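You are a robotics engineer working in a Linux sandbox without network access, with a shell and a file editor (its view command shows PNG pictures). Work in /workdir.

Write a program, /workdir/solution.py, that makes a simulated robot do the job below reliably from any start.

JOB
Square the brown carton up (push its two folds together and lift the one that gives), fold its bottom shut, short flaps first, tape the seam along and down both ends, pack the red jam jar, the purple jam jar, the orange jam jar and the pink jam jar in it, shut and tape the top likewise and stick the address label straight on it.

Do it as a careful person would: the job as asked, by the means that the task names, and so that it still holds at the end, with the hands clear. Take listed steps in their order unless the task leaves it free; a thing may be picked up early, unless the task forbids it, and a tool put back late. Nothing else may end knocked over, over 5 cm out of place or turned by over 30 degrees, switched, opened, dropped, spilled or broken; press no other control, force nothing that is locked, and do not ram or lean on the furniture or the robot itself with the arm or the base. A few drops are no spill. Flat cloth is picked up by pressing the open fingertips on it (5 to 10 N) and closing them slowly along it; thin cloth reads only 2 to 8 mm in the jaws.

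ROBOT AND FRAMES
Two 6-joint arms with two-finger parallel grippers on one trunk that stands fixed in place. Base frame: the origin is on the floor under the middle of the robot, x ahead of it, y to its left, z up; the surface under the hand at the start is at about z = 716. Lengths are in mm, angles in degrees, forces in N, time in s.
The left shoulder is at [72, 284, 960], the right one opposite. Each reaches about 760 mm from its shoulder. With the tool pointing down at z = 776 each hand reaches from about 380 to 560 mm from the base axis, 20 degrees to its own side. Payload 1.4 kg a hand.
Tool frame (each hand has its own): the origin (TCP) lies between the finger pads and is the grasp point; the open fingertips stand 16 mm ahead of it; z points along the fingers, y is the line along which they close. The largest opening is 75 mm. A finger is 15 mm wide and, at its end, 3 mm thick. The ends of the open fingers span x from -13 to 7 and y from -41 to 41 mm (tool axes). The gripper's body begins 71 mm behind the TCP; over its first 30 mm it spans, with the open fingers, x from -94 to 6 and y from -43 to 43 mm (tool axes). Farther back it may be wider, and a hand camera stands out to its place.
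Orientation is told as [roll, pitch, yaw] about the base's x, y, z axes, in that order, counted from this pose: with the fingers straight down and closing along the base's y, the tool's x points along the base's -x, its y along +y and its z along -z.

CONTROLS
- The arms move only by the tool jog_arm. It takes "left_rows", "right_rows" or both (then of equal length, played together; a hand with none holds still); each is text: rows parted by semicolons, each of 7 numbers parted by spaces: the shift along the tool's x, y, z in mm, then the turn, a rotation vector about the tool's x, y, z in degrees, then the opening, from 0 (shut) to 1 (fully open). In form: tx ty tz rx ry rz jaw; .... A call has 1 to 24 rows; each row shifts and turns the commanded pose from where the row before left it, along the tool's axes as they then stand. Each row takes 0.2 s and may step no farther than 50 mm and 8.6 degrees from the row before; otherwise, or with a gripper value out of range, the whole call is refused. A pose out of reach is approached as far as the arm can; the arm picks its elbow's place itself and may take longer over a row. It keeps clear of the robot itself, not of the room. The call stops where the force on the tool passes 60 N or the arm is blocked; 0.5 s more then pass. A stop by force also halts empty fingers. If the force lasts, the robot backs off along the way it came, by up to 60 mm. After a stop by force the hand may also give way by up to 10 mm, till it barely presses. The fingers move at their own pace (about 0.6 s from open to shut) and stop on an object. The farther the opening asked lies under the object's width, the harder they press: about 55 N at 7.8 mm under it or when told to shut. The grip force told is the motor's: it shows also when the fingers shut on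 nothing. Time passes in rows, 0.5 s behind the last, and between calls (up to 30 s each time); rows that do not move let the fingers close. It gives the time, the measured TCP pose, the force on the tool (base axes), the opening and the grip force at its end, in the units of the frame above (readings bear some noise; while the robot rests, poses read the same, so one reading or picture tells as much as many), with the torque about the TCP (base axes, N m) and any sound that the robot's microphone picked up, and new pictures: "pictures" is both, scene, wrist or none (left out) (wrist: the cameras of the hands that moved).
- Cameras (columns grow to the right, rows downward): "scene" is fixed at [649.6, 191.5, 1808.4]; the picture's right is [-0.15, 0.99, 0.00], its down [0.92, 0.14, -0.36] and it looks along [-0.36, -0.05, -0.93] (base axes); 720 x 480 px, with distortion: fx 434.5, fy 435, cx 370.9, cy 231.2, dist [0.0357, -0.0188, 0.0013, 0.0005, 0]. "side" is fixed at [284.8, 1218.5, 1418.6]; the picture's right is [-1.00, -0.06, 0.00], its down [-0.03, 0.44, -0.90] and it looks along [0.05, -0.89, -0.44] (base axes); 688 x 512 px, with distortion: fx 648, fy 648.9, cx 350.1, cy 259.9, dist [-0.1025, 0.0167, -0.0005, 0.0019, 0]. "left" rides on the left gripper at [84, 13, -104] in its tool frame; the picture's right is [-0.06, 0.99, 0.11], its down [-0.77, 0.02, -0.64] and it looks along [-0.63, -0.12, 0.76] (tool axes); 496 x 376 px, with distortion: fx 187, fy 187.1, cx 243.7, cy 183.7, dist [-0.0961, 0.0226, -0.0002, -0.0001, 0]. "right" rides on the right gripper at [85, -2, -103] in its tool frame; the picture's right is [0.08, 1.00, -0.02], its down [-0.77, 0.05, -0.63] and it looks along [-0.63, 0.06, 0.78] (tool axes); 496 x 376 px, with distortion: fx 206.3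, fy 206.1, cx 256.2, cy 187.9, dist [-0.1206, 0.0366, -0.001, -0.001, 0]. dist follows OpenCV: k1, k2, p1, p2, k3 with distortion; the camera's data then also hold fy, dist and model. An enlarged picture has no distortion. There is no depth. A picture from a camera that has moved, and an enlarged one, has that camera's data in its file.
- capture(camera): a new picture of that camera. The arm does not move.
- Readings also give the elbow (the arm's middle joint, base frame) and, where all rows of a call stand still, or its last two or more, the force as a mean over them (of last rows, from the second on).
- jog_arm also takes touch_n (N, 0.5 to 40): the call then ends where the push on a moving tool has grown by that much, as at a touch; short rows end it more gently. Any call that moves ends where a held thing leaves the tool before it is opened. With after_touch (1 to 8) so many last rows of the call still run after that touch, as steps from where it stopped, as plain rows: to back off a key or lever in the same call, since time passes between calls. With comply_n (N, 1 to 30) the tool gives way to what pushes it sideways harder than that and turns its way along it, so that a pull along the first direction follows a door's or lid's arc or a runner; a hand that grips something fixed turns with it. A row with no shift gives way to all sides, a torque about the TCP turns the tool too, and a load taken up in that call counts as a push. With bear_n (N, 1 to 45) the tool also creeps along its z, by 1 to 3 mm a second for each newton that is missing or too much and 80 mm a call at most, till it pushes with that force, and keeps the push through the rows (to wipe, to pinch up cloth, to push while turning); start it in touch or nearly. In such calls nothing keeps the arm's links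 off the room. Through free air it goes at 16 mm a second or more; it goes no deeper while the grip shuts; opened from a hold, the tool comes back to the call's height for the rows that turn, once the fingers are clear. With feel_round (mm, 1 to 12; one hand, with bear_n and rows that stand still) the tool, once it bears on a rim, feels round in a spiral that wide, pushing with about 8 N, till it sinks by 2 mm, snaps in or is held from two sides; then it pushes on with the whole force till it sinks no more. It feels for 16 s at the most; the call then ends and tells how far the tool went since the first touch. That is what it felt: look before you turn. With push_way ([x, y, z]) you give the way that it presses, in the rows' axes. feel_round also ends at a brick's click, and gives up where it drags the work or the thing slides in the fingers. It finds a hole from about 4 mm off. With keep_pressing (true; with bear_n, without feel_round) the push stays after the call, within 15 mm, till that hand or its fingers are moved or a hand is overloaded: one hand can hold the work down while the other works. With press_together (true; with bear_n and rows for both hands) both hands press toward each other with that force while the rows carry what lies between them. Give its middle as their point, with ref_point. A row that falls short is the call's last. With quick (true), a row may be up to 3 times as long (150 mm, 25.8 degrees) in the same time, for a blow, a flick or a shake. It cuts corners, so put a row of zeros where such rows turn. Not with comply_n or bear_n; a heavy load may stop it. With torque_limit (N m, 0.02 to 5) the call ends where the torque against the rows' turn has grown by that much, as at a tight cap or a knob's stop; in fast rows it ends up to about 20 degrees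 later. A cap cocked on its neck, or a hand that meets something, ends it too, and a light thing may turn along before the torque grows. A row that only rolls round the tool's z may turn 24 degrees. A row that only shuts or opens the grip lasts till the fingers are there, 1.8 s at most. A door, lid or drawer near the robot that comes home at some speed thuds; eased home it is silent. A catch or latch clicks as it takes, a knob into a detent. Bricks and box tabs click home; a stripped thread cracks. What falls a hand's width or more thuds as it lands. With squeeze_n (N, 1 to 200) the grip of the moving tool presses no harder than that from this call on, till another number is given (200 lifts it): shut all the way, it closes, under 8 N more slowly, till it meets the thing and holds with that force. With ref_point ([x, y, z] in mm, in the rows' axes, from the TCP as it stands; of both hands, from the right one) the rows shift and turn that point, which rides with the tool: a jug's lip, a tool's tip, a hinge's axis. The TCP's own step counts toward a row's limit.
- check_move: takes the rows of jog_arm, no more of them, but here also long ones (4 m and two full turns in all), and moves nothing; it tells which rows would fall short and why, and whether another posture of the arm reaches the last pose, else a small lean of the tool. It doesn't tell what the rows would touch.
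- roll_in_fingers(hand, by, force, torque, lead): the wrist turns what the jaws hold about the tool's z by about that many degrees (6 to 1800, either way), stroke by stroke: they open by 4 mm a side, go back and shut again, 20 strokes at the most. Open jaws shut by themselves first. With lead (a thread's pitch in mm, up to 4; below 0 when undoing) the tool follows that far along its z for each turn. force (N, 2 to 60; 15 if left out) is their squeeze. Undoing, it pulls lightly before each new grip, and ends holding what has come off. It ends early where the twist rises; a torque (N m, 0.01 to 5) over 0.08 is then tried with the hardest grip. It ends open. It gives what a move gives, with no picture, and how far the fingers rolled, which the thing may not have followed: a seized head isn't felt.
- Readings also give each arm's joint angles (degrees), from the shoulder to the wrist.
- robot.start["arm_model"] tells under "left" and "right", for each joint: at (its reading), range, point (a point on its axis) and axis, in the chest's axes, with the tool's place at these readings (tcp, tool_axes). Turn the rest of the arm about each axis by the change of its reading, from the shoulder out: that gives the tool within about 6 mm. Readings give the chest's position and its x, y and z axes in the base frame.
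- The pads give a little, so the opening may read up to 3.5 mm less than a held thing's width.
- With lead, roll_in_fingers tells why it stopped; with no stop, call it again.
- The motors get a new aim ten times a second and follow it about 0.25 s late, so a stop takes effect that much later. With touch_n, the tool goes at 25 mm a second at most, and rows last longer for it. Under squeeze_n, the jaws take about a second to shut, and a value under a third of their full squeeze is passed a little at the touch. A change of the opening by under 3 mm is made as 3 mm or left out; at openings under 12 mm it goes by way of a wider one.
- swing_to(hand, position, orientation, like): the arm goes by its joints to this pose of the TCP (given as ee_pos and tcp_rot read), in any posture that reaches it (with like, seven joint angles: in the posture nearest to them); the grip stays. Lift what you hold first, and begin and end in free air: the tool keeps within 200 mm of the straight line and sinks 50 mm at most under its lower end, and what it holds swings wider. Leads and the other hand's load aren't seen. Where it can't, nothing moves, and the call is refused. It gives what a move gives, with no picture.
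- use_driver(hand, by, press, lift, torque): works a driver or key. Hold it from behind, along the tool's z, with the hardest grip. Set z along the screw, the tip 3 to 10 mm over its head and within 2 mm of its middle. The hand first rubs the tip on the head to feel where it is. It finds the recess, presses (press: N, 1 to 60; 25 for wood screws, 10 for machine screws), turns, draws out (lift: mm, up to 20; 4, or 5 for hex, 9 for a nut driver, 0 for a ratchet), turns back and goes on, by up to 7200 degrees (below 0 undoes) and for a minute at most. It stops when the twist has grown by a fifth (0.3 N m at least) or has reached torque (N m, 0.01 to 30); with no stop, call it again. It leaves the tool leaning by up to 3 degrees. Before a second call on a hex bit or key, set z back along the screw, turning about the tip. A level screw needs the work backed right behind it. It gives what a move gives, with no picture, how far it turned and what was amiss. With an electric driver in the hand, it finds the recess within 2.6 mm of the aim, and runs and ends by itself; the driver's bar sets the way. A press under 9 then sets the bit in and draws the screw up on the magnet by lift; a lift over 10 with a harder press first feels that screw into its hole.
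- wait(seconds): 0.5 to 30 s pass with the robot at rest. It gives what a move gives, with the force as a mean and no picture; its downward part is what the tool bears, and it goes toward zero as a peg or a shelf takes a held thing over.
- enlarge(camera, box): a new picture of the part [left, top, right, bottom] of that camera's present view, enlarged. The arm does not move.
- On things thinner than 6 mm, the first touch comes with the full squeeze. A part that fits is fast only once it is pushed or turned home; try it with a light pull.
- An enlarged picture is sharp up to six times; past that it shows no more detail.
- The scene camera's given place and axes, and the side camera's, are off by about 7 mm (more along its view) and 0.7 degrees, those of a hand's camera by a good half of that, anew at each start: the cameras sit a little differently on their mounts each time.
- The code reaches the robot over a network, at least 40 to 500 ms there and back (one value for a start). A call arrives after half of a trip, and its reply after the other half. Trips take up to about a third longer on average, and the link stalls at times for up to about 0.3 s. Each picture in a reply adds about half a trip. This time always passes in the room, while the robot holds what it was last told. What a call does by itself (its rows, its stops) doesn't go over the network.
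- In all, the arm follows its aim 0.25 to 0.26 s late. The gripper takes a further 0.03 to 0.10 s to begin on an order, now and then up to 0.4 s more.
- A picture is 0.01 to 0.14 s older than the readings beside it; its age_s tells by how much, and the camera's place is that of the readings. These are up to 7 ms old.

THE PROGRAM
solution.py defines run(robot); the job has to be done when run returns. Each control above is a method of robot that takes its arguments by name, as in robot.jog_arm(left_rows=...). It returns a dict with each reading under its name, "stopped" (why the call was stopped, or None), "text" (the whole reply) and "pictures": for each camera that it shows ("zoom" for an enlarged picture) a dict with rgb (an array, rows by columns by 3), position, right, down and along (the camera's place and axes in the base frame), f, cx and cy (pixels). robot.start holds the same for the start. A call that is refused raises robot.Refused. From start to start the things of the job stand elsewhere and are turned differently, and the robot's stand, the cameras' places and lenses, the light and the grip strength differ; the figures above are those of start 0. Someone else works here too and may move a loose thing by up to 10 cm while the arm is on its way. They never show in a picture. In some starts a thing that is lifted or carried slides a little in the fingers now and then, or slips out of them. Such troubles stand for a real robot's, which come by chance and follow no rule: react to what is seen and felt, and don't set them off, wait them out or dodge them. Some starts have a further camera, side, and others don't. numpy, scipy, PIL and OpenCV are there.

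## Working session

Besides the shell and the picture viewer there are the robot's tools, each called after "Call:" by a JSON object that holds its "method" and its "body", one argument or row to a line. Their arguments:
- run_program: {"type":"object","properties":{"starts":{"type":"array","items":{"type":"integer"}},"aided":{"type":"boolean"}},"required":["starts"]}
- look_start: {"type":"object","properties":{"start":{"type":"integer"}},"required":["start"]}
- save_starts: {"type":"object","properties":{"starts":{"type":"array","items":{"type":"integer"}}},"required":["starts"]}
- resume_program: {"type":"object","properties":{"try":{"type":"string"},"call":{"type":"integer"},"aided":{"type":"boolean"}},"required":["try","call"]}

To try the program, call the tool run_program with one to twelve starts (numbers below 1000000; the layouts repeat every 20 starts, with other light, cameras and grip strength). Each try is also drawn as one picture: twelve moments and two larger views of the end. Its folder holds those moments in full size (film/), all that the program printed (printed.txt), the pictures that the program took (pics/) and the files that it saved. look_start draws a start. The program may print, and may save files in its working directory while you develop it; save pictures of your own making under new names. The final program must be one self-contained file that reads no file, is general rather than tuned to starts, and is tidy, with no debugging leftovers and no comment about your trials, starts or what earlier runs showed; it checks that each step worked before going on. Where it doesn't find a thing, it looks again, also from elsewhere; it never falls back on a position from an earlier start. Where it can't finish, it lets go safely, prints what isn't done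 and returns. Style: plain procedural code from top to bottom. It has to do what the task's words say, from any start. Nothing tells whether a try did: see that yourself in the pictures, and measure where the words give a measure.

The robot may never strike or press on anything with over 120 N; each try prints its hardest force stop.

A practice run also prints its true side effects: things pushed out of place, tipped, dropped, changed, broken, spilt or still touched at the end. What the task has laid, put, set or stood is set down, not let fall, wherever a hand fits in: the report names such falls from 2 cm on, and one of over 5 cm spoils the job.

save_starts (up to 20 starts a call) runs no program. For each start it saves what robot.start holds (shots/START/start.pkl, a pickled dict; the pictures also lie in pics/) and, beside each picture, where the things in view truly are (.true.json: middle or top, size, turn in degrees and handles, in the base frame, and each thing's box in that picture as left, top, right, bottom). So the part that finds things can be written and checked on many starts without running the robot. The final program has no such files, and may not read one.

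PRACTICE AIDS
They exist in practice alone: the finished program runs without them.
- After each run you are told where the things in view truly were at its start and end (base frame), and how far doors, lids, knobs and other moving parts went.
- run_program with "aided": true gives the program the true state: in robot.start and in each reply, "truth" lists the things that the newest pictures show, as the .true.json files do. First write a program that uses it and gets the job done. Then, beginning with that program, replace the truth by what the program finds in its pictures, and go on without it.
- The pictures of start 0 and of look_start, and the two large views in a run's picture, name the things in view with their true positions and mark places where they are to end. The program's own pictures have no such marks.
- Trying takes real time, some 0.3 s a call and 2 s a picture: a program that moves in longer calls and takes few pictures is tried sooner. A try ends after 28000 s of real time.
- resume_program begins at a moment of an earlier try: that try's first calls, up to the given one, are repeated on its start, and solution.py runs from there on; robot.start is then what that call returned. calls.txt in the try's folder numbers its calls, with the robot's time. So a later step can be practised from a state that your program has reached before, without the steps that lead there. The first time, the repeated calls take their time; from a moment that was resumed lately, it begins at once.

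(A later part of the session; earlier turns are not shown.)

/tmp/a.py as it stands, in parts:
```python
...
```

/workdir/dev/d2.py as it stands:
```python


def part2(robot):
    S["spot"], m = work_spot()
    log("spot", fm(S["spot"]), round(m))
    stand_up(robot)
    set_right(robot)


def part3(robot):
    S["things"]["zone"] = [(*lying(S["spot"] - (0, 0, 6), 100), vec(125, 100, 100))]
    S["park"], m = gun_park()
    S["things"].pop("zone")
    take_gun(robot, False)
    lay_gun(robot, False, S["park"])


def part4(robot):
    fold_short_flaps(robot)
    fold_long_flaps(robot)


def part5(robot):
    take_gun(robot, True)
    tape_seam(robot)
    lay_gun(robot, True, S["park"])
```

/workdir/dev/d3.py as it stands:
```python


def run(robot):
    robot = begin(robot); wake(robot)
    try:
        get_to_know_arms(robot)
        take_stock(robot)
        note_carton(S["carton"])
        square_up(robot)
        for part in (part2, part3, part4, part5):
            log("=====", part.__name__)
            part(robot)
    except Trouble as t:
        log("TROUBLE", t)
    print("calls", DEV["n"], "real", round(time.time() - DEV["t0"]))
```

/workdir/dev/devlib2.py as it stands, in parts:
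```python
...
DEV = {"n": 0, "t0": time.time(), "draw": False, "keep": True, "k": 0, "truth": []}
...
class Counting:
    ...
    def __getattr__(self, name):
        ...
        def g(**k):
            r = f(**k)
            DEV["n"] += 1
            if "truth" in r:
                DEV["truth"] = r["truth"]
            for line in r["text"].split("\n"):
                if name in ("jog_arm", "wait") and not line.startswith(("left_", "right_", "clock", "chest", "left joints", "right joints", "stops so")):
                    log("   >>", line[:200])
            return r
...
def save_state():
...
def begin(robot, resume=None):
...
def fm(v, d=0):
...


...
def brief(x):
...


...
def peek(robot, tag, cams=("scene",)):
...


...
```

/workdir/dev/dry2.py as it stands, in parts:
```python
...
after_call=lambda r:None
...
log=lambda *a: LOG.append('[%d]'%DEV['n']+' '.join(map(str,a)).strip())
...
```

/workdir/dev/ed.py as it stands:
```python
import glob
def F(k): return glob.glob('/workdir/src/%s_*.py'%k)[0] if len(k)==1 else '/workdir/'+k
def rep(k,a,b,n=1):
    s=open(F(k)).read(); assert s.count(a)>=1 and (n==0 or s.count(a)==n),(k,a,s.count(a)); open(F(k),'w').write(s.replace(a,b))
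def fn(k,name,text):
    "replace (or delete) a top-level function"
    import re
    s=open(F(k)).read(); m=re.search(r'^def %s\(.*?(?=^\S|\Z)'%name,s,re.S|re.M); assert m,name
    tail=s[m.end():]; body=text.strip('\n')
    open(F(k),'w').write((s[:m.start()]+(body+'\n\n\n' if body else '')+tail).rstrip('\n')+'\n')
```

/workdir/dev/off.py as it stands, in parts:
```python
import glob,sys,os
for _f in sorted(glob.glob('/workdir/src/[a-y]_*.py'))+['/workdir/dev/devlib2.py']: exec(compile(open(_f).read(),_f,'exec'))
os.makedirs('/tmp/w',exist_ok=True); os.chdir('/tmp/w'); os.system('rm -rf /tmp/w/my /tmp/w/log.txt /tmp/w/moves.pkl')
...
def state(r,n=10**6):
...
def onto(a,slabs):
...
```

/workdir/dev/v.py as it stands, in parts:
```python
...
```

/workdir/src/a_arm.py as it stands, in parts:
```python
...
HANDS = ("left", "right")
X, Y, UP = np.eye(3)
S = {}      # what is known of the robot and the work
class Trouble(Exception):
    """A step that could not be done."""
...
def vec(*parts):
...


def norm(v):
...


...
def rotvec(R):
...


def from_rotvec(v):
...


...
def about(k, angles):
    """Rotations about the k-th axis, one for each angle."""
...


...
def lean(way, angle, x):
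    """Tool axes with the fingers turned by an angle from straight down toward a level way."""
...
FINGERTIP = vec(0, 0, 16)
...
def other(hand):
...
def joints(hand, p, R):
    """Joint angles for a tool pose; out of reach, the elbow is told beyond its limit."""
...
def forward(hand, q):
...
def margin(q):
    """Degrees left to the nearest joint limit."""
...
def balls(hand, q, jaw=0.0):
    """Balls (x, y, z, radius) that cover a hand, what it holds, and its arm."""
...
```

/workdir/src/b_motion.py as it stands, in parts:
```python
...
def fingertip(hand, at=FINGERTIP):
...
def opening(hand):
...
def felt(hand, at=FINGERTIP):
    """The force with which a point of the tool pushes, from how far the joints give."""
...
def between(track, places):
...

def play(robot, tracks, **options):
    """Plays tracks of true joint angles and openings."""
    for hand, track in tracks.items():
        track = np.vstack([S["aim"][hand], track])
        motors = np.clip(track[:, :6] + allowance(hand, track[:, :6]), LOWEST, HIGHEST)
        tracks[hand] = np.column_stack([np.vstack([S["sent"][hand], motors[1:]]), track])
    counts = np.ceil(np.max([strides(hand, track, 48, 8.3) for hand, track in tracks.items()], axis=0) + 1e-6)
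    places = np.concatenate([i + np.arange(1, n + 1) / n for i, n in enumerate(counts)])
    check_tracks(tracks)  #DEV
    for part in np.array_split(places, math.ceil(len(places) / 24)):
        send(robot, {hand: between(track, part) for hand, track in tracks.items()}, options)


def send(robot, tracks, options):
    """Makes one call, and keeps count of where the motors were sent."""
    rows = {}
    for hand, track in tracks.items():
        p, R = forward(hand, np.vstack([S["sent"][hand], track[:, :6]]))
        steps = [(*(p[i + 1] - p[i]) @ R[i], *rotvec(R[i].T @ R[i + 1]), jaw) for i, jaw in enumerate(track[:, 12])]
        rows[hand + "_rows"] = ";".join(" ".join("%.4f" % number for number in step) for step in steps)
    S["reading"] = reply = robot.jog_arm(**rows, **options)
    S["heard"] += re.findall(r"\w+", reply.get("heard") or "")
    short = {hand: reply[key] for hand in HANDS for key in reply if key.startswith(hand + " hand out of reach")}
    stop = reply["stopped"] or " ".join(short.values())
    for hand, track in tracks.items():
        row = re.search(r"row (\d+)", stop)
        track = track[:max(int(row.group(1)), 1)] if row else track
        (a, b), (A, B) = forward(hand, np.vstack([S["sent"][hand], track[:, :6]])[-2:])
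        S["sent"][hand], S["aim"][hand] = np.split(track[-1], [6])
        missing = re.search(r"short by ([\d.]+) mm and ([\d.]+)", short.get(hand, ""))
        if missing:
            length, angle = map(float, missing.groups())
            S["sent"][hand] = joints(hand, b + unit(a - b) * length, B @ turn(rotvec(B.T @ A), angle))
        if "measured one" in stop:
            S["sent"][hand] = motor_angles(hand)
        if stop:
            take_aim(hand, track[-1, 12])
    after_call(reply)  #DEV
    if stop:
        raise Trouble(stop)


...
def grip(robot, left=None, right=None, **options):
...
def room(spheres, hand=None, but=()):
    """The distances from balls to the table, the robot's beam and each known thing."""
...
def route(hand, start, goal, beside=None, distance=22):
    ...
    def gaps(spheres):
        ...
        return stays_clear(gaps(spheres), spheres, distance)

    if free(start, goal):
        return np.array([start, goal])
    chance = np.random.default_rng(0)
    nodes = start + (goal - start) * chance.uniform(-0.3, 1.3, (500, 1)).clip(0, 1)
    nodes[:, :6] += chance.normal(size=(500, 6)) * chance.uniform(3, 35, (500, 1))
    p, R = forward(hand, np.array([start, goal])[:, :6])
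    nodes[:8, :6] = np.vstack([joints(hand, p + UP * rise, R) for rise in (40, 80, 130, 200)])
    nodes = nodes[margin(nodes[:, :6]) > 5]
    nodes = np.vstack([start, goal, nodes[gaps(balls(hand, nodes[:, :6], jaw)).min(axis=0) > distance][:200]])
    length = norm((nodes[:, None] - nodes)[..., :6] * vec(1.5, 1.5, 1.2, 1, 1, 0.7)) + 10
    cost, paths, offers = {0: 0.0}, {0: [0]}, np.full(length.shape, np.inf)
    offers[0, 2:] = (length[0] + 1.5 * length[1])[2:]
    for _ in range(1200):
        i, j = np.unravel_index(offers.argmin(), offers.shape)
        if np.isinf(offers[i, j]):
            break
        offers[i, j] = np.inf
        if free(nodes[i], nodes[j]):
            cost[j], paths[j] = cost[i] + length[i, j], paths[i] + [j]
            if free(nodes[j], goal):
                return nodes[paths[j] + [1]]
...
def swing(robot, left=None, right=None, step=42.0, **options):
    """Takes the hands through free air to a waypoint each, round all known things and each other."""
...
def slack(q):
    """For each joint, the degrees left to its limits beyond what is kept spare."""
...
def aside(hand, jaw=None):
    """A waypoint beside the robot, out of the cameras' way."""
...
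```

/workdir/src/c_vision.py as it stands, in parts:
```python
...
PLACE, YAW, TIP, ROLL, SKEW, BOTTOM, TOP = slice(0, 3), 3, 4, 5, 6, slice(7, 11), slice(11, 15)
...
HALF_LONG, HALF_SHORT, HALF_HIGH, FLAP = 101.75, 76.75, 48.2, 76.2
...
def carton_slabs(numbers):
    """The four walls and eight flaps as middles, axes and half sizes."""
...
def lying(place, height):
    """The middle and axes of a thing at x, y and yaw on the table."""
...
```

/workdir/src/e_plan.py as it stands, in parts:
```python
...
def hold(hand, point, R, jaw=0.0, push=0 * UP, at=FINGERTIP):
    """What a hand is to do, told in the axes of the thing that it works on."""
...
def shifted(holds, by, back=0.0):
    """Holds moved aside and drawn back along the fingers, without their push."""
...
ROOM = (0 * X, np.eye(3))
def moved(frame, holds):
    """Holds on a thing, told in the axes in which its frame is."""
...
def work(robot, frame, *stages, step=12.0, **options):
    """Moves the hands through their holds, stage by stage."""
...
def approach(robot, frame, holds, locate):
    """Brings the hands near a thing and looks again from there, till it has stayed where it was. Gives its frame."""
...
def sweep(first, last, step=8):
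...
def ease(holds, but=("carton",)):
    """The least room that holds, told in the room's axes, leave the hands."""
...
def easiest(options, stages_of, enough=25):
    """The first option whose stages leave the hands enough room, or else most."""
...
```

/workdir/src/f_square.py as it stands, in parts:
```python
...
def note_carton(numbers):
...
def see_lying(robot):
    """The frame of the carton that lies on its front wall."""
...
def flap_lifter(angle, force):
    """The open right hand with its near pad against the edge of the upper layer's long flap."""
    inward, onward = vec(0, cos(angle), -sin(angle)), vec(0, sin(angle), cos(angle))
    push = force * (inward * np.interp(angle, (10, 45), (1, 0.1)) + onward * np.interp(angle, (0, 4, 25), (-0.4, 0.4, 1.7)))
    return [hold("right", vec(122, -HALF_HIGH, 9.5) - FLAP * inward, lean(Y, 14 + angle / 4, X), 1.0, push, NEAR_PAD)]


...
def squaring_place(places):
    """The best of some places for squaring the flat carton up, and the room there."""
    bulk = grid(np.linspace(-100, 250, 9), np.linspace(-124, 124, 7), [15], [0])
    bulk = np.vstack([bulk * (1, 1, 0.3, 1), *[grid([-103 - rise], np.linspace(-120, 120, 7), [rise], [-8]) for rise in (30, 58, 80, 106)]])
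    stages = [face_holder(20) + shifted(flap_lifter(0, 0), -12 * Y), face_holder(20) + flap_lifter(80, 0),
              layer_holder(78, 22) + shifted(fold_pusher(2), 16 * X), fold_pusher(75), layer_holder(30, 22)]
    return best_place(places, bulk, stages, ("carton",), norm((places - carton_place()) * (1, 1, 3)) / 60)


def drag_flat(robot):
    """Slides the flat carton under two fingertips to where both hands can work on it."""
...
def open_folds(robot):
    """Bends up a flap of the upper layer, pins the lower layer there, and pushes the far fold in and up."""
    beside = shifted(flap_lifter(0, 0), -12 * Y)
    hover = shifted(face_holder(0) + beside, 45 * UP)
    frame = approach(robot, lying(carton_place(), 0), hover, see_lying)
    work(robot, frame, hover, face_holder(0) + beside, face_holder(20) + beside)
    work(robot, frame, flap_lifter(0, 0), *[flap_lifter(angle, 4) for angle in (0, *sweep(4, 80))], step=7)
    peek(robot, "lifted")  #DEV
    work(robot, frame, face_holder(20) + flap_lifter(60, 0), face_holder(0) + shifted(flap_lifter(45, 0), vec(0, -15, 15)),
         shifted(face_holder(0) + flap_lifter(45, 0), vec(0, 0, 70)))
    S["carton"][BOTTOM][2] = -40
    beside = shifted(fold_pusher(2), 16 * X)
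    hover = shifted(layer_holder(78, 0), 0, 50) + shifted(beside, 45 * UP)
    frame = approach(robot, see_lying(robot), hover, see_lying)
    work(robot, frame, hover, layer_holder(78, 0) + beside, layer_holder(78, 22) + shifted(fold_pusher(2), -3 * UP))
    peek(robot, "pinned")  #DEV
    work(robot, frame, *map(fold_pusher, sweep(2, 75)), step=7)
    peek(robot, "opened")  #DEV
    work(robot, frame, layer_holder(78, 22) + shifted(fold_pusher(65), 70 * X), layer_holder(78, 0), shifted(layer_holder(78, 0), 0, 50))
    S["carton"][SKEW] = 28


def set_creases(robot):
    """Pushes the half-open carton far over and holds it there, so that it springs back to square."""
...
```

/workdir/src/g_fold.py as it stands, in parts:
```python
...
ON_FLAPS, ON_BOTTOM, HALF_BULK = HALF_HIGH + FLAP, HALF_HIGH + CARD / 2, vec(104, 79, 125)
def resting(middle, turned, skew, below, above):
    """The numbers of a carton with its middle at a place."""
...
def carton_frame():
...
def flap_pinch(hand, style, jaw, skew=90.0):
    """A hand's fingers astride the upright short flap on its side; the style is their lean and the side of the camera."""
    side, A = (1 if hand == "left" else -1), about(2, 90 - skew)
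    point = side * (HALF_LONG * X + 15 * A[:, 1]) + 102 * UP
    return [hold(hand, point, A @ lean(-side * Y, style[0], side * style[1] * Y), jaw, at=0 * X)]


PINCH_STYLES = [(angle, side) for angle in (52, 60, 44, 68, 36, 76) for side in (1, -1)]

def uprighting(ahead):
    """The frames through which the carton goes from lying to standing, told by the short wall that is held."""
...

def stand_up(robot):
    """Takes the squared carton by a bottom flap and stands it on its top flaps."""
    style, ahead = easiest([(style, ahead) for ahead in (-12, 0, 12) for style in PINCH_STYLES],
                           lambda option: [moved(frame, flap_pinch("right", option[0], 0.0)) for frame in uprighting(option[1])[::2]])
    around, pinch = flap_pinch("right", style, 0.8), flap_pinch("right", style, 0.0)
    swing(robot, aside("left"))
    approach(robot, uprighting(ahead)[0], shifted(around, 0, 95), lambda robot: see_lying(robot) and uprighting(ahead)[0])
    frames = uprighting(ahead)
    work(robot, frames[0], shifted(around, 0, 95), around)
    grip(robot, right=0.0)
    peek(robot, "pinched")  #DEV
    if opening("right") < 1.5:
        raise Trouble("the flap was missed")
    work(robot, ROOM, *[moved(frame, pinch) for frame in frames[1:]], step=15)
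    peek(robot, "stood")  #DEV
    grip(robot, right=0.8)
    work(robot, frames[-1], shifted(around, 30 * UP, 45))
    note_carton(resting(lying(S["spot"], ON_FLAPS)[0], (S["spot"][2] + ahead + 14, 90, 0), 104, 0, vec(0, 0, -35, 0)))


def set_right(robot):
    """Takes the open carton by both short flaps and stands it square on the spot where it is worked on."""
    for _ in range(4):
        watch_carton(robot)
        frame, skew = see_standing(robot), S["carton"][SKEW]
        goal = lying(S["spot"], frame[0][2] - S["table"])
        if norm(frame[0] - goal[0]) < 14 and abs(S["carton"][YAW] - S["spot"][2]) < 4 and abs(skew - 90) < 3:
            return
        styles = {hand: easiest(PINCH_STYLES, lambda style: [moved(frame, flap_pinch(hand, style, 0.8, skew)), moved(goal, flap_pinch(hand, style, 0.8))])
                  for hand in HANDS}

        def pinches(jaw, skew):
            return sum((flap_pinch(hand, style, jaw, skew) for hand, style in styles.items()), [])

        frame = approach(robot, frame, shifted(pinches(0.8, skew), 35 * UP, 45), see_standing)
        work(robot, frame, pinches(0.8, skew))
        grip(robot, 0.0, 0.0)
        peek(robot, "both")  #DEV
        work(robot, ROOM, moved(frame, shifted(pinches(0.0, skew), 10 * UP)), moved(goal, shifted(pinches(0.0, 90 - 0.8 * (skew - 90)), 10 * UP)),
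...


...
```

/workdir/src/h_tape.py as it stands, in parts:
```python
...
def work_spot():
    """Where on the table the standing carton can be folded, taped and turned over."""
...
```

```bash
cd /workdir && python3 - <<'E'
exec(open('dev/ed.py').read())
rep('b','''    nodes[:8, :6] = np.vstack([joints(hand, p + UP * rise, R) for rise in (40, 80, 130, 200)])
    nodes = nodes[margin(nodes[:, :6]) > 5]
    nodes = np.vstack([start, goal, nodes[gaps(balls(hand, nodes[:, :6], jaw)).min(axis=0) > distance][:200]])
    length = norm((nodes[:, None] - nodes)[..., :6] * vec(1.5, 1.5, 1.2, 1, 1, 0.7)) + 10
''','''    nodes[:8, :6] = np.vstack([joints(hand, p + UP * rise, R) for rise in (40, 80, 130, 200)])
    nodes[8:10, :6] = [(end[0], 10, 70, 60, 90, end[5]) for end in (start, goal)]
    kept = (margin(nodes[:, :6]) > 5) & (gaps(balls(hand, nodes[:, :6], jaw)).min(axis=0) > distance)
    nodes, plain = np.vstack([start, goal, nodes[kept][:200]]), 2 + kept[:10].sum()
    length = norm((nodes[:, None] - nodes)[..., :6] * vec(1.5, 1.5, 1.2, 1, 1, 0.7)) + 10
    length[:plain, :plain] *= 0.6
''')
rep('b','''def play(robot, tracks, **options):''','''def play(robot, tracks, or_less=False, **options):''')
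rep('b','''        send(robot, {hand: between(track, part) for hand, track in tracks.items()}, options)
''','''        stop = send(robot, {hand: between(track, part) for hand, track in tracks.items()}, options)
        if stop and not or_less:
            raise Trouble(stop)
        if stop:
            return
''')
rep('b','''    after_call(reply)  #DEV
    if stop:
        raise Trouble(stop)
''','''    after_call(reply)  #DEV
    return stop
''')
rep('b','"""Makes one call, and keeps count of where the motors were sent."""','"""Makes one call and keeps count of where the motors were sent. Tells why it stopped, if it did."""')
rep('f','''vec(122, -HALF_HIGH, 9.5) - FLAP * inward, lean(Y, 14 + angle / 4, X)''','''vec(160, -HALF_HIGH, 9.5) - FLAP * inward, lean(Y, 14 + angle / 3, X)''')
rep('f','sweep(4, 80))], step=7)','sweep(4, 66))], step=7, or_less=True)')
rep('f','flap_lifter(80, 0)','flap_lifter(70, 0)')
rep('f','flap_lifter(60, 0)','flap_lifter(52, 0)')
rep('f','S["carton"][BOTTOM][2] = -40','S["carton"][BOTTOM][2] = -34')
rep('g','''    style, ahead = easiest([(style, ahead) for ahead in (-12, 0, 12) for style in PINCH_STYLES],
                           lambda option: [moved(frame, flap_pinch("right", option[0], 0.0)) for frame in uprighting(option[1])[::2]])
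''','''    def room_for(option):
        holds = [moved(frame, flap_pinch("right", option[0], 0.8)) for frame in uprighting(option[1])[::2]]
        return min(ease(sum(holds, [])), ease(holds[0], ()) + 12, 25)

    style, ahead = max([(style, ahead) for ahead in (-12, 0, 12) for style in PINCH_STYLES], key=room_for)
    log("pinch", style, ahead, round(room_for((style, ahead))))  #DEV
''')
E
python3 /tmp/a.py | tail -5 | sed 's/np.float64//g' | cut -c1-100
cat > dev/dr <<'E'
#!/bin/bash
cd /workdir
(python3 dev/dry2.py "$(cat $1)" "range(0,10)" > /tmp/o1 2>&1 &  python3 dev/dry2.py "$(cat $1)" "range(10,20)" > /tmp/o2 2>&1; wait); cat /tmp/o1 /tmp/o2 | cut -c1-${2:-400}
E
chmod +x dev/dr; echo "drag_flat(robot); open_folds(robot); set_creases(robot); S['carton'][SKEW]=90; note_carton(S['carton']); part2(robot)" > /tmp/st3.py; dev/dr /tmp/st3.py
```

```text
[50.3 37.5 49.8 73.8 74.4 74.9 75.4 75.9 76.4 76.8 77.2 77.6 77.9 78.3 78.6 78.9 79.1 79.4 79.6 79.8
[[-71.2  48.9  93.1  15.3  59.6  21.7   0. ]
 [-70.8  33.5  70.9  52.7  59.7  22.1   0. ]
 [ 80.    0.   90.   65.   90.    0.    0. ]]
17 5 [(np.False_, (-32.0), (7.0), (81.0)), (np.False_, (-29.0), (7.0), (81.0)), (np.False_, (-28.0),
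0 9s [0]flat goal (470,-60,-75) 22 [24]spot (400,-20,36) 18 [24]pinch (76, -1) -12 10 [32]~lean r 10 [39]~lean r 10
1 17s [0]flat goal (470,-30,-95) 11 [23]spot (410,-20,24) 28 [23]pinch (76, -1) -12 10
2 6s [0]flat goal (490,100,-110) 18 [22]spot (430,10,28) 16 [22]pinch (52, 1) -12 25
3 18s [0]flat goal (440,-70,-70) 13 [17]~lean r 10 [18]~lean r 10 [24]spot (400,-20,32) 21 [24]pinch (76, -1) -12 10 [40]~lean r 9
4 11s [0]flat goal (470,-30,-75) 30 [17]~lean r 8 [18]~lean r 8 [24]spot (400,0,28) 28 [24]pinch (76, -1) -12 10
5 16s [0]flat goal (500,160,-90) 7 [24]spot (420,70,28) 24 [24]pinch (60, 1) -12 10 [27]~lean r 8 [29]~lean r 8
6 17s [0]flat goal (470,110,-85) 13 [23]spot (410,0,24) 29 [23]pinch (76, -1) -12 10
7 17s [0]flat goal (480,-30,-95) 13 [22]spot (410,-10,24) 30 [22]pinch (76, -1) -12 10
8 13s [0]flat goal (480,60,-95) 18 [20]spot (400,30,28) 29 [20]pinch (76, -1) -12 10
9 18s [0]flat goal (480,80,-95) 8 [22]spot (420,30,28) 28 [22]pinch (52, 1) -12 13
10 17s [0]flat goal (510,190,-80) 4 [17]~lean r 19 [20]~lean r 18 [23]spot (390,140,32) 16 [23]pinch (52, -1) -12 10
11 11s [0]flat goal (460,-80,-75) 14 [18]~lean r 9 [19]~lean r 9 [25]spot (380,-50,36) 15 [25]pinch (76, -1) -12 10 [33]~lean r 15 [40]~lean r 10
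12 9s [0]flat goal (470,-70,-85) 12 [24]spot (410,-30,24) 27 [24]pinch (76, -1) -12 10
13 19s [0]flat goal (440,130,-85) -8 [8]!! BEAM left 22 / 25 0 [16]~lean l 8 [23]spot (390,30,36) 23 [23]pinch (76, -1) -12 10
14 16s [0]flat goal (480,-10,-100) 13 [22]spot (430,0,28) 19 [22]pinch (52, 1) -12 10 [24]~lean r 8 [26]~lean r 8 [28]~lean r 8
15 13s [0]flat goal (490,40,-95) 28 [22]spot (430,-40,28) 16 [22]pinch (76, -1) -12 10 [37]~lean r 8
16 16s [0]flat goal (470,-10,-95) 14 [22]spot (420,-40,28) 20 [22]pinch (76, -1) -12 10 [37]~lean r 8
17 9s [0]flat goal (460,-20,-85) 6 [23]spot (410,-30,24) 28 [23]pinch (76, -1) -12 10
18 17s [0]flat goal (460,90,-95) -3 [22]spot (400,20,28) 28 [22]pinch (52, 1) -12 14 [24]~lean r 24 [26]~lean r 24
19 6s [0]flat goal (500,150,-105) 12 [23]spot (430,80,28) 18 [23]pinch (52, 1) -12 25
```

```bash
cd /workdir && cat > /tmp/st2.py <<'E'
drag_flat(robot); open_folds(robot); set_creases(robot); S['carton'][SKEW]=90; note_carton(S['carton']); S['spot']=work_spot()[0]
print(brief(S['carton']))
for st in PINCH_STYLES:
  for ahead in (-12,12):
    H=[moved(frame, flap_pinch("right", st, 0.8))[0] for frame in uprighting(ahead)[::2]]
    Q=np.array([joints('right',h[1],h[2]) for h in H]); sl=slack(Q); G=room(balls('right',Q,.8),'right',('carton',))[1:]
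    print(st,ahead,'slack %.0f'%sl.min(),fm(np.unravel_index(sl.argmin(),sl.shape)),'room %.0f'%G.min(),fm(np.unravel_index(G.argmin(),G.shape)),onto(balls('right',Q[0],.8),carton_slabs(S['carton'])),fm(Q[:,5]))
E
python3 dev/dry2.py "$(cat /tmp/st2.py)" "[1]" | cut -c1-200
```

```text
(470,-30,725) y-95 t0 r0 sk90 (0,0,-34,0)(0,0,0,0)
(52, 1) -12 slack -17 (0,5) room 24 (0,0) s5:10(b5) (-131,-122,-108,-99,-91,-84,-76,-71)
(52, 1) 12 slack -17 (0,5) room 24 (0,0) s5:10(b5) (-131,-124,-115,-110,-108,-107,-108,-110)
(52, -1) -12 slack 22 (7,5) room 19 (0,1) s5:5(b2) s6:-12(b8) (37,45,57,66,74,81,88,92)
(52, -1) 12 slack 1 (6,3) room 20 (0,1) s5:5(b2) s6:-12(b8) (37,43,51,56,59,60,59,58)
(60, 1) -12 slack -18 (0,5) room 48 (0,0) s5:10(b5) s6:15(b17) (-132,-124,-112,-103,-96,-88,-79,-74)
(60, 1) 12 slack -18 (0,5) room 48 (0,0) s5:10(b5) s6:15(b17) (-132,-126,-119,-115,-113,-113,-116,-119)
(60, -1) -12 slack 16 (7,4) room 27 (0,0) s1:11(b8) s2:6(b8) s5:5(b2) s6:-22(b13) (37,44,54,62,69,76,84,90)
(60, -1) 12 slack -4 (6,3) room 27 (0,0) s1:11(b8) s2:6(b8) s5:5(b2) s6:-22(b13) (37,42,48,52,54,55,53,51)
(44, 1) -12 slack -18 (0,5) room 2 (0,0) s5:10(b5) (-132,-121,-105,-94,-86,-80,-73,-69)
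(44, 1) 12 slack -18 (0,5) room 2 (0,0) s5:10(b5) (-132,-123,-112,-106,-103,-102,-102,-103)
(44, -1) -12 slack 19 (7,5) room 12 (0,1) s5:5(b6) s6:-16(b8) (37,46,60,70,78,85,91,95)
(44, -1) 12 slack 4 (6,3) room 12 (0,1) s5:5(b6) s6:-16(b8) (37,44,53,59,63,64,65,64)
(68, 1) -12 slack -19 (0,5) room 61 (0,1) s5:8(b6) s6:9(b16) (-133,-126,-116,-108,-101,-94,-84,-76)
(68, 1) 12 slack -19 (0,5) room 62 (0,1) s5:8(b6) s6:9(b16) (-133,-128,-123,-120,-119,-121,-126,-131)
(68, -1) -12 slack 8 (7,4) room 36 (0,0) s1:0(b8) s2:-4(b8) s5:2(b8) s6:-19(b13) (36,42,51,58,64,71,80,87)
(68, -1) 12 slack -10 (6,3) room 36 (0,0) s1:0(b8) s2:-4(b8) s5:2(b8) s6:-19(b13) (36,40,45,48,49,49,45,42)
(36, 1) -12 slack -20 (0,5) room -10 (0,0) s5:10(b5) (-134,-120,-102,-90,-82,-76,-70,-67)
(36, 1) 12 slack -20 (0,5) room -10 (0,0) s5:10(b5) (-134,-123,-109,-102,-98,-97,-97,-97)
(36, -1) -12 slack 16 (7,5) room 9 (0,1) s5:6(b2) s6:-17(b8) (36,46,63,74,82,89,95,98)
(36, -1) 12 slack 6 (6,3) room 9 (0,1) s5:6(b2) s6:-17(b8) (36,44,56,63,67,69,69,69)
(76, 1) -12 slack -21 (0,5) room 70 (0,1) s5:6(b2) s6:6(b16) (-135,-129,-121,-114,-108,-101,-89,-78)
(76, 1) 12 slack -32 (7,5) room 69 (0,7) s5:6(b2) s6:6(b16) (-135,-131,-127,-126,-126,-130,-139,-146)
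(76, -1) -12 slack -0 (7,4) room 48 (0,0) s1:-9(b8) s2:-12(b8) s5:-5(b8) s6:-12(b13) (35,40,47,53,59,65,75,85)
(76, -1) 12 slack -19 (7,3) room 48 (0,0) s1:-9(b8) s2:-12(b8) s5:-5(b8) s6:-12(b13) (35,38,42,44,44,41,35,30)
1 7s [0]flat goal (470,-30,-95) 11
```

```bash
cd /workdir && python3 - <<'E'
exec(open('dev/ed.py').read())
rep('g','side * (HALF_LONG * X + 15 * A[:, 1])','side * (HALF_LONG * X + (20 if style[1] > 0 else 48) * A[:, 1])')
rep('g','min(ease(sum(holds, [])), ease(holds[0], ()) + 12, 25)','min(ease(sum(holds, [])), 4 * ease(holds[0], ()) - 30, 25)')
E
dev/dr /tmp/st3.py | sed 's/\[[0-9]*\]flat goal[^[]*//; s/\[[0-9]*\]spot[^[]*//'; ./mk dev/d2.py dev/d3.py
```

```text
0 8s [24]pinch (68, -1) -12 -43 [32]~lean r 11 [40]~lean r 8
1 15s [23]pinch (52, 1) -12 -19 [27]~lean r 12 [29]~lean r 12
2 5s [22]pinch (52, 1) -12 25
3 17s [17]~lean r 10 [18]~lean r 10 [24]pinch (68, -1) -12 -43 [32]~lean r 8 [40]~lean r 9
4 12s [17]~lean r 8 [18]~lean r 8 [24]pinch (68, -1) -12 -43
5 19s [24]pinch (60, 1) -12 10 [28]~lean r 8 [30]~lean r 8
6 16s [23]pinch (60, 1) -12 -24 [25]~lean r 10 [26]~lean r 15 [28]~lean r 15
7 17s [22]pinch (52, 1) -12 -31 [26]~lean r 16 [28]~lean r 16
8 15s [20]pinch (60, 1) -12 -21 [22]~lean r 9 [23]~lean r 14 [25]~lean r 14
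9 19s [22]pinch (52, 1) -12 13
10 15s [17]~lean r 19 [20]~lean r 18 [23]pinch (68, -1) -12 -43
11 9s [18]~lean r 9 [19]~lean r 9 [25]pinch (68, -1) -12 -43 [30]~lean r 8 [33]~lean r 16 [41]~lean r 12
12 8s [24]pinch (68, -1) -12 -43
13 18s [8]!! BEAM left 22 / 25 0 [16]~lean l 8 [23]pinch (60, 1) -12 -1 [26]~lean r 11 [28]~lean r 11
14 18s [22]pinch (52, 1) -12 10 [26]~lean r 8 [28]~lean r 8
15 13s [22]pinch (60, 1) -12 -4 [25]~lean r 11 [27]~lean r 11
16 15s [22]pinch (52, 1) -12 -6 [24]~lean r 11 [26]~lean r 12 [28]~lean r 12 [38]~lean r 8
17 10s [23]pinch (68, -1) -12 -43
18 18s [22]pinch (52, 1) -12 14 [24]~lean r 21 [26]~lean r 21
19 7s [23]pinch (52, 1) -12 25
```

```bash
cd /workdir && python3 - <<'E'
exec(open('dev/ed.py').read())
rep('g','(20 if style[1] > 0 else 48)','(15 if style[1] > 0 else -30)')
E
dev/dr /tmp/st3.py | sed 's/\[[0-9]*\]flat goal[^[]*//; s/\[[0-9]*\]spot[^[]*//'; python3 dev/dry2.py "$(cat /tmp/st2.py)" "[1]" | grep -e "-1) -12" | cut -c1-100; ./mk dev/d2.py dev/d3.py
```

```text
0 9s [24]pinch (52, -1) -12 -85
1 15s [23]pinch (52, 1) -12 -19 [27]~lean r 12 [29]~lean r 12
2 6s [22]pinch (52, 1) -12 25
3 19s [17]~lean r 10 [18]~lean r 10 [24]pinch (76, -1) -12 -85
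4 12s [17]~lean r 8 [18]~lean r 8 [24]pinch (36, -1) -12 -85 [26]~lean r 22 [27]~lean r 22
5 18s [24]pinch (60, 1) -12 10 [27]~lean r 8 [29]~lean r 8
6 17s [23]pinch (60, 1) -12 -24 [25]~lean r 9 [26]~lean r 15 [28]~lean r 15
7 18s [22]pinch (52, 1) -12 -31 [26]~lean r 16 [28]~lean r 16
8 14s [20]pinch (60, 1) -12 -21 [22]~lean r 9 [23]~lean r 14 [25]~lean r 14
9 18s [22]pinch (52, 1) -12 13
10 16s [17]~lean r 19 [20]~lean r 18 [23]pinch (68, 1) -12 -47 [25]~lean r 18 [26]~lean r 21 [28]~lean r 21
11 9s [18]~lean r 9 [19]~lean r 9 [25]pinch (60, -1) -12 -85 [40]~lean r 9
12 8s [24]pinch (52, -1) -12 -85 [26]~lean r 18 [27]~lean r 18
13 21s [8]!! BEAM left 22 / 25 0 [16]~lean l 8 [23]pinch (60, 1) -12 -1 [27]~lean r 11 [29]~lean r 11
14 18s [22]pinch (52, 1) -12 10 [24]~lean r 8 [26]~lean r 8 [28]~lean r 8
15 14s [22]pinch (60, 1) -12 -4 [26]~lean r 11 [28]~lean r 11 [38]~lean r 8
16 17s [22]pinch (52, 1) -12 -6 [24]~lean r 12 [26]~lean r 12 [28]~lean r 12 [38]~lean r 8
17 10s [23]pinch (36, -1) -12 -85 [25]~lean r 39 [26]~lean r 39 [28]~lean r 10
18 18s [22]pinch (52, 1) -12 14 [24]~lean r 24 [26]~lean r 24
19 7s [23]pinch (52, 1) -12 25
(52, -1) -12 slack 8 (7,5) room 13 (0,1) s1:9(b8) s2:8(b8) s5:-24(b8) s6:2(b11) (37,46,60,71,80,89,1
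(60, -1) -12 slack 7 (7,5) room 21 (0,1) s1:-4(b8) s2:1(b8) s5:-24(b8) s6:-8(b14) (37,45,57,67,76,86
(44, -1) -12 slack 7 (7,5) room 8 (0,1) s5:-24(b8) s6:9(b8) (37,47,63,75,84,93,102,107)
(68, -1) -12 slack 4 (7,5) room 32 (0,1) s1:-16(b8) s2:-6(b11) s5:-24(b8) s6:-26(b14) (36,43,54,63,7
(36, -1) -12 slack 6 (7,5) room 3 (0,2) s5:-24(b8) (36,48,66,79,89,96,104,108)
(76, -1) -12 slack -5 (7,5) room 47 (0,1) s1:-24(b8) s2:-5(b11) s5:-21(b13) s6:-23(b14) (35,41,50,58
```

```bash
cd /workdir && python3 - <<'E'
exec(open('dev/ed.py').read())
fn('g','flap_pinch','''def flap_pinch(hand, end, slant, jaw, askew=0.0, skew=90.0):
    """A hand's fingers astride the upright short flap at the far (1) or the near (-1) end, slanting in from the hand's side."""
    side, A = (1 if hand == "left" else -1), about(2, 90 - skew)
    point = end * HALF_LONG * X + side * 15 * A[:, 1] + 102 * UP
    return [hold(hand, point, A @ about(1, askew) @ lean(-side * Y, slant, side * Y), jaw, at=0 * X)]''')
rep('g','PINCH_STYLES = [(angle, side) for angle in (52, 60, 44, 68, 36, 76) for side in (1, -1)]','SLANTS = (52, 60, 44, 68, 36)')
fn('g','uprighting','''def uprighting(hand):
    """The frames through which the carton goes from lying to standing, told by the short wall that a hand holds."""
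    wall, W, _ = (part[3 if hand == "left" else 1] for part in carton_slabs(S["carton"]))
    B = np.column_stack([W[:, 2], -W[:, 0], -W[:, 1]])
    goal, E = lying(S["spot"] - (0, 0, 10), ON_FLAPS)
    frames = [(wall + HALF_LONG * B[:, 0], B)]
    for part in np.linspace(0, 1, 13):
        A = from_rotvec(rotvec(E @ B.T) * part) @ B
        middle = wall + (goal - HALF_LONG * E[:, 0] - wall) * part + HALF_LONG * A[:, 0]
        middle[2] = S["table"] + np.interp(part, (0, 0.5, 1), (8, 25, 16)) + np.abs(A[2]) @ HALF_BULK
        frames.append((middle, A))
    return frames + [(middle - 14 * UP, A)]''')
fn('g','stand_up','''def stand_up(robot):
    """Takes the squared carton by a bottom flap and stands it on its top flaps."""
    def merit(option):
        hand, slant, askew = option
        holds = [moved(frame, flap_pinch(hand, -1, slant, 0.8, askew))[0] for frame in uprighting(hand)[::2]]
        return min(ease(holds), 20) - askew / 3

    hand, slant, askew = max([(hand, slant, askew) for hand in HANDS[::-1] for slant in SLANTS for askew in range(0, 30, 5)], key=merit)
    log("pinch", hand, slant, askew, round(merit((hand, slant, askew)) + askew / 3))  #DEV
    around, pinch = (flap_pinch(hand, -1, slant, jaw, askew) for jaw in (0.8, 0.0))
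    swing(robot, **{other(hand): aside(other(hand))})
    approach(robot, uprighting(hand)[0], shifted(around, 0, 70), lambda robot: see_lying(robot) and uprighting(hand)[0])
    frames = uprighting(hand)
    work(robot, frames[0], shifted(around, 0, 70), around)
    grip(robot, **{hand: 0.0})
    peek(robot, "pinched")  #DEV
    if opening(hand) < 1.0:
        raise Trouble("the flap was missed")
    work(robot, ROOM, *[moved(frame, pinch) for frame in frames[1:]], step=15)
    peek(robot, "stood")  #DEV
    grip(robot, **{hand: 0.8})
    work(robot, frames[-1], shifted(around, 30 * UP, 45))
    side = 1 if hand == "left" else -1
    note_carton(resting(lying(S["spot"], ON_FLAPS)[0], (S["spot"][2] - 10 - 12 * side, 90, 0), 90 - 12 * side, 0, -15 * vec(1 + side, 0, 1 - side, 0)))''')
rep('g','''        styles = {hand: easiest(PINCH_STYLES, lambda style: [moved(frame, flap_pinch(hand, style, 0.8, skew)), moved(goal, flap_pinch(hand, style, 0.8))])
                  for hand in HANDS}

        def pinches(jaw, skew):
            return sum((flap_pinch(hand, style, jaw, skew) for hand, style in styles.items()), [])
''','''        grasps = [(hand, end, easiest(SLANTS, lambda slant: [moved(at, flap_pinch(hand, end, slant, 0.8, 0, skew)) for at in (frame, goal)]))
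                  for hand, end in zip(HANDS, (1, -1))]

        def pinches(jaw, skew):
            return sum((flap_pinch(*grasp, jaw, 0, skew) for grasp in grasps), [])
''')
E
dev/dr /tmp/st3.py | sed 's/\[[0-9]*\]flat goal[^[]*//; s/\[[0-9]*\]spot[^[]*//';  ./mk dev/d2.py dev/d3.py
```

```text
0 8s [24]pinch left 60 0 20 [38]~lean r 8
1 19s [23]pinch right 52 15 20
2 6s [22]pinch right 52 0 20
3 16s [17]~lean r 10 [18]~lean r 10 [24]pinch left 68 0 20
4 13s [17]~lean r 8 [18]~lean r 8 [24]pinch left 52 0 20 [25]~lean l 11 [26]~lean l 11
5 19s [24]pinch right 52 10 20
6 16s [23]pinch right 52 15 20
7 17s [22]pinch right 52 15 20
8 13s [20]pinch right 52 15 20
9 18s [22]pinch right 52 5 19
10 17s [17]~lean r 19 [20]~lean r 18 [23]pinch right 68 15 13
11 10s [18]~lean r 9 [19]~lean r 9 [25]pinch left 52 0 20 [26]~lean l 11 [27]~lean l 11 [39]~lean r 11
12 13s [24]pinch left 52 5 20
13 25s [8]!! BEAM left 22 / 25 0 [16]~lean l 8 [23]pinch right 60 10 20
14 19s [22]pinch right 52 10 20
15 13s [22]pinch right 52 10 20 [38]~lean r 8
16 19s [22]pinch right 52 10 20 [38]~lean r 8
17 9s [23]pinch left 52 5 20 [24]~lean l 13 [25]~lean l 13
18 19s [22]pinch right 52 5 20
19 6s [23]pinch right 52 0 20
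```

```bash
cd /workdir && cat > dev/rs <<'E'
#!/bin/bash
# usage: rs RUN/START CALL "statements"
cd /workdir
python3 - "$@" <<'P'
import sys
r,c,st=sys.argv[1:4]
body="\n".join("        "+l for l in st.split("\n"))
open('/tmp/drv.py','w').write(f'''

def run(robot):
    robot = begin(robot, ({r.replace("/","_start")!r}, {c}))
    try:
{body}
    except Trouble as t:
        log("TROUBLE", t)
    print("calls", DEV["n"], "real", round(time.time() - DEV["t0"]))
''')
P
./mk dev/d2.py /tmp/drv.py
E
chmod +x dev/rs; python3 - <<'E'
exec(open('/workdir/dev/ed.py').read())
rep('dev/devlib2.py','''            r = f(**k)
            DEV["n"] += 1''','''            if name == "jog_arm" and "sent" in S: save_state()
            r = f(**k)
            DEV["n"] += 1''')
E
dev/rs 062/8 94 'S["carton"][SKEW]=90; see_lying(robot)
for part in (part2, part3, part4, part5):
    log("=====", part.__name__); part(robot)'
```

```text
(no output)
```

Call:
{"method": "resume_program", "body": {
  "try": "062_start8",
  "call": 94,
  "aided": true
}}

```text
start 8: the program ran to its end; ended at 359 s after 84 calls; force stops 0; side effects: jam carton left bottom is still touched; jam carton front bottom is still touched; picture: runs/063_start8/film.png
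truly, at the start (base frame, mm): brown carton middle [490.0, 56.0, 728.0], turned -92.0 degrees; jam jar middle [404.0, -410.0, 764.0], turned 81.0 degrees; brown carton inside top [448.0, 58.0, 805.0], turned -92.0 degrees; jam jar middle [425.0, -314.0, 764.0], turned 14.0 degrees; jam jar middle [522.0, -363.0, 764.0], turned -23.0 degrees; jam jar middle [469.0, -422.0, 764.0], turned -18.0 degrees; address label middle [417.0, 453.0, 802.0], turned -76.0 degrees; hand towel middle [326.0, -770.0, 887.0], its own corners [[190.0, -1007.0, 887.0], [488.0, -983.0, 887.0], [457.0, -541.0, 887.0], [159.0, -565.0, 887.0]], 100% lying open; soap bar drawer middle [352.0, -704.0, 782.0], slid to 0.0 (shut 0.0, open 270.0); label feeder middle [442.0, 459.0, 764.0], turned -76.0 degrees; red tape gun middle [457.0, 305.0, 755.0], turned -5.0 degrees; jar tray middle [469.0, -369.0, 733.0], turned -112.0 degrees; brown carton left bottom flap middle [408.0, 84.0, 735.0], turned to 0.0 degrees (shut 90.0, open 0.0)
truly, at the end (base frame, mm): brown carton middle [272.0, 213.0, 839.0], turned -117.0 degrees; jam jar middle [404.0, -410.0, 764.0], turned 81.0 degrees; brown carton inside top [325.0, 186.0, 903.0], turned -117.0 degrees; jam jar middle [425.0, -314.0, 764.0], turned 14.0 degrees; jam jar middle [522.0, -363.0, 764.0], turned -23.0 degrees; jam jar middle [469.0, -422.0, 764.0], turned -18.0 degrees; address label middle [417.0, 453.0, 802.0], turned -76.0 degrees; brown carton back top flap middle [424.0, 132.0, 805.0], turned to 0.2 degrees (shut 90.0, open 0.0); brown carton left wall middle [382.0, 269.0, 863.0], turned to 88.4 degrees (shut 90.0, open 0.0); brown carton left bottom flap middle [356.0, 242.0, 892.0], turned to 110.5 degrees (shut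 90.0, open 0.0); brown carton back wall middle [400.0, 144.0, 887.0], turned to 91.6 degrees (shut 90.0, open 0.0); brown carton right top flap middle [314.0, 77.0, 785.0], turned to 1.8 degrees (shut 90.0, open 0.0); brown carton right wall middle [290.0, 87.0, 863.0], turned to 88.4 degrees (shut 90.0, open 0.0); brown carton front bottom flap middle [230.0, 234.0, 905.0], turned to -39.1 degrees (shut 90.0, open 0.0); brown carton left top flap middle [405.0, 259.0, 785.0], turned to -1.5 degrees (shut 90.0, open 0.0); red tape gun middle [297.0, 373.0, 755.0], turned -90.0 degrees
truly, parts that move: soap bar drawer slides from 0 (shut) to 270 (open) mm: 0 at the start, 0 to 0 on the way, 0 at the end; brown carton left bottom flap turns from 90 (shut) to 0 (open) degrees: 0 at the start, -0.1 to 135.1 on the way, 110.5 at the end; moth block drawer slides from 0 (shut) to 270 (open) mm: 0 at the start, 0 to 0 on the way, 0 at the end; brown carton right bottom flap turns from 90 (shut) to 0 (open) degrees: -0 at the start, -5.1 to 14.2 on the way, -1.4 at the end; brown carton back bottom flap turns from 90 (shut) to 0 (open) degrees: 0 at the start, -90.5 to 0.9 on the way, -19.2 at the end; brown carton right wall turns from 90 (shut) to 0 (open) degrees: 2 at the start, 2 to 135 on the way, 88.4 at the end; brown carton back wall turns from 90 (shut) to 0 (open) degrees: 178 at the start, 45 to 178 on the way, 91.6 at the end; brown carton front bottom flap turns from 90 (shut) to 0 (open) degrees: 0 at the start, -46.6 to 2.5 on the way, -39.1 at the end
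calls 178 real 574
```

```bash
cd /workdir && dev/l 063 0 8
```

```text
== 8
[95] see 1 (497,57,728) y-91 sk92 (0,1,-43,0)(0,1,2,1) (0.98) sd0.8 ERR (1,1,-1) y0 sk0 (0,0,-1,0)(_,0,3,_)
[95] ===== part2
[95] spot (400,30,28) 29
[95] pinch right 52 15 20
[100] see 1 (497,57,728) y-91 sk92 (0,1,-44,0)(0,1,2,1) (0.97) sd0.8 ERR (1,1,-1) y0 sk0 (0,0,-1,0)(_,0,3,_)
[103] @ pinched (522,27,728) y-108 sk91 (0,-3,-42,0)(_,1,-1,_) L(104,626,308) F(0,0,0) g0 R(404,-42,79) F(-1,0,1) g3
[106] @ stood (411,-59,851) y-138 t89 r-29 sk85 (-1,1,_,_)(-42,14,0,0) L(104,626,308) F(0,0,0) g0 R(301,-3,221) F(0,0,0) g3
[112] see 3 (381,92,850) y13 sk88 (0,0,0,0)(-1,2,-30,-1) (0.83) sd0.7 ERR (2,0,0) y0 sk0 (-1,_,_,-1)(-1,2,12,-2)
[116] see 3 (381,92,850) y13 sk87 (0,0,0,0)(0,1,-28,-2) (0.70,0.70) sd0.9 ERR (1,0,0) y0 sk-1 (_,1,_,-1)(-1,1,14,-2)
[119] @ both (380,91,851) y14 sk88 (_,-1,_,1)(0,0,-42,0) L(500,44,218) F(0,0,-1) g3 R(302,-6,217) F(0,0,0) g3
[121] @ trued (362,97,851) y43 t90 r-15 sk90 (_,-1,_,1)(0,0,-42,0) L(488,80,219) F(1,-1,-1) g3 R(311,-18,219) F(0,0,0) g3
[127] see 3 (364,97,850) y28 sk89 (0,0,0,0)(-1,1,-39,-2) (0.86) sd0.7 ERR (2,0,0) y0 sk0 (-1,_,_,-1)(-1,2,3,-1)
[127] ===== part3
[132] gun (455.8,304.9,-5.5) 0.84 0.90
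[137] @ taken gun (457,303,784) y-6 t1 in hand (5,-1,-3) g21.9 []
[143] @ laid gun (333,317,755) y-53 t0 g59.8 []
[143] ===== part4
[148] see 3 (363,97,850) y28 sk89 (0,0,0,0)(-1,0,-40,-2) (0.84) sd0.6 ERR (1,0,0) y0 sk0 (_,1,_,-1)(-1,0,2,-2)
[157] @ short (379,96,850) y41 t90 r1 sk82 (-1,-1,_,_)(-5,78,-45,1) L(424,69,175) F(2,-2,-22) g75 R(314,-29,273) F(-2,-2,2) g0
[159] see 2 (380,98,850) y42 sk83 (0,0,0,0)(-2,92,-44,92) (0.51,0.91) sd1.0 ERR (1,2,0) y1 t0 r-1 sk0 (1,1,_,_)(4,14,1,91)
[159]    ~lean r 24
[160]    ~lean r 18
[161]    ~lean r 15
[163] @ right (341,121,849) y44 t89 r-1 sk87 (11,-1,_,_)(2,135,-2,1) L(382,97,120) F(-1,-2,-7) g75 R(455,23,210) F(0,3,-1) g0
[166] @ out (356,139,850) y37 sk88 (_,_,0,1)(2,73,-9,1) L(371,128,242) F(1,-2,-3) g0 R(451,18,147) F(0,0,0) g0
[169] see 1 (354,151,850) y34 sk91 (0,0,0,0)(90,90,90,90) (0.26,0.64) sd1.4 ERR (7,-8,0) y-1 t4 r1 sk-2 (-2,_,0,_)(92,-13,99,92)
[176] @ held (294,202,850) y47 sk90 (_,_,-1,1)(-1,73,-10,-1) L(349,157,247) F(-1,1,1) g0 R(405,85,101) F(-1,0,-4) g0
[176] ===== part5
[178] TROUBLE no free way for the arm
```

```bash
cd /workdir && cat > dev/tr.py <<'E'
# usage: tr.py run/start from to : hands per call in the carton's frame of the first call
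exec(open('/workdir/dev/off.py').read())
r=sys.argv[1]; state(r,int(sys.argv[2])); o,A=carton_frame(); last=None
for n in range(int(sys.argv[2]),int(sys.argv[3])+1):
    if state(r,n)!=n: continue
    s=[]
    for h in HANDS:
        p,R=forward(h,S['aim'][h][:6]); s+=[h[0],fm((fingertip(h)-o)@A),'aim',fm((p+R@FINGERTIP-o)@A),'F',fm(felt(h)@A)]
    if s!=last: print(n,*s)
    last=s
E
python3 dev/tr.py 063/8 148 157; python3 dev/v.py 3 420 063/8:146,147,148,155,156,157
```

```text
148 l (105,18,163) aim (105,19,160) F (0,-0,-1) r (-147,-12,154) aim (-145,-12,156) F (-0,-0,0)
149 l (54,21,107) aim (36,21,106) F (-2,-0,0) r (-88,-11,103) aim (-81,-10,109) F (2,1,-1)
150 l (40,13,77) aim (-7,34,29) F (-4,-5,-12) r (-55,-20,43) aim (-68,-19,14) F (10,2,-12)
151 l (45,19,73) aim (10,65,9) F (0,-3,-17) r (-54,-19,43) aim (-68,-19,14) F (9,2,-11)
152 l (40,24,57) aim (10,65,9) F (-1,-1,-12) r (-103,-11,149) aim (-104,-12,153) F (-3,-0,2)
153 l (41,22,55) aim (10,73,-6) F (1,-2,-17) r (-103,-11,149) aim (-104,-12,153) F (-3,-0,2)
154 l (40,23,51) aim (-1,90,-24) F (1,-3,-22) r (-103,-11,149) aim (-104,-12,153) F (-3,-0,2)
```

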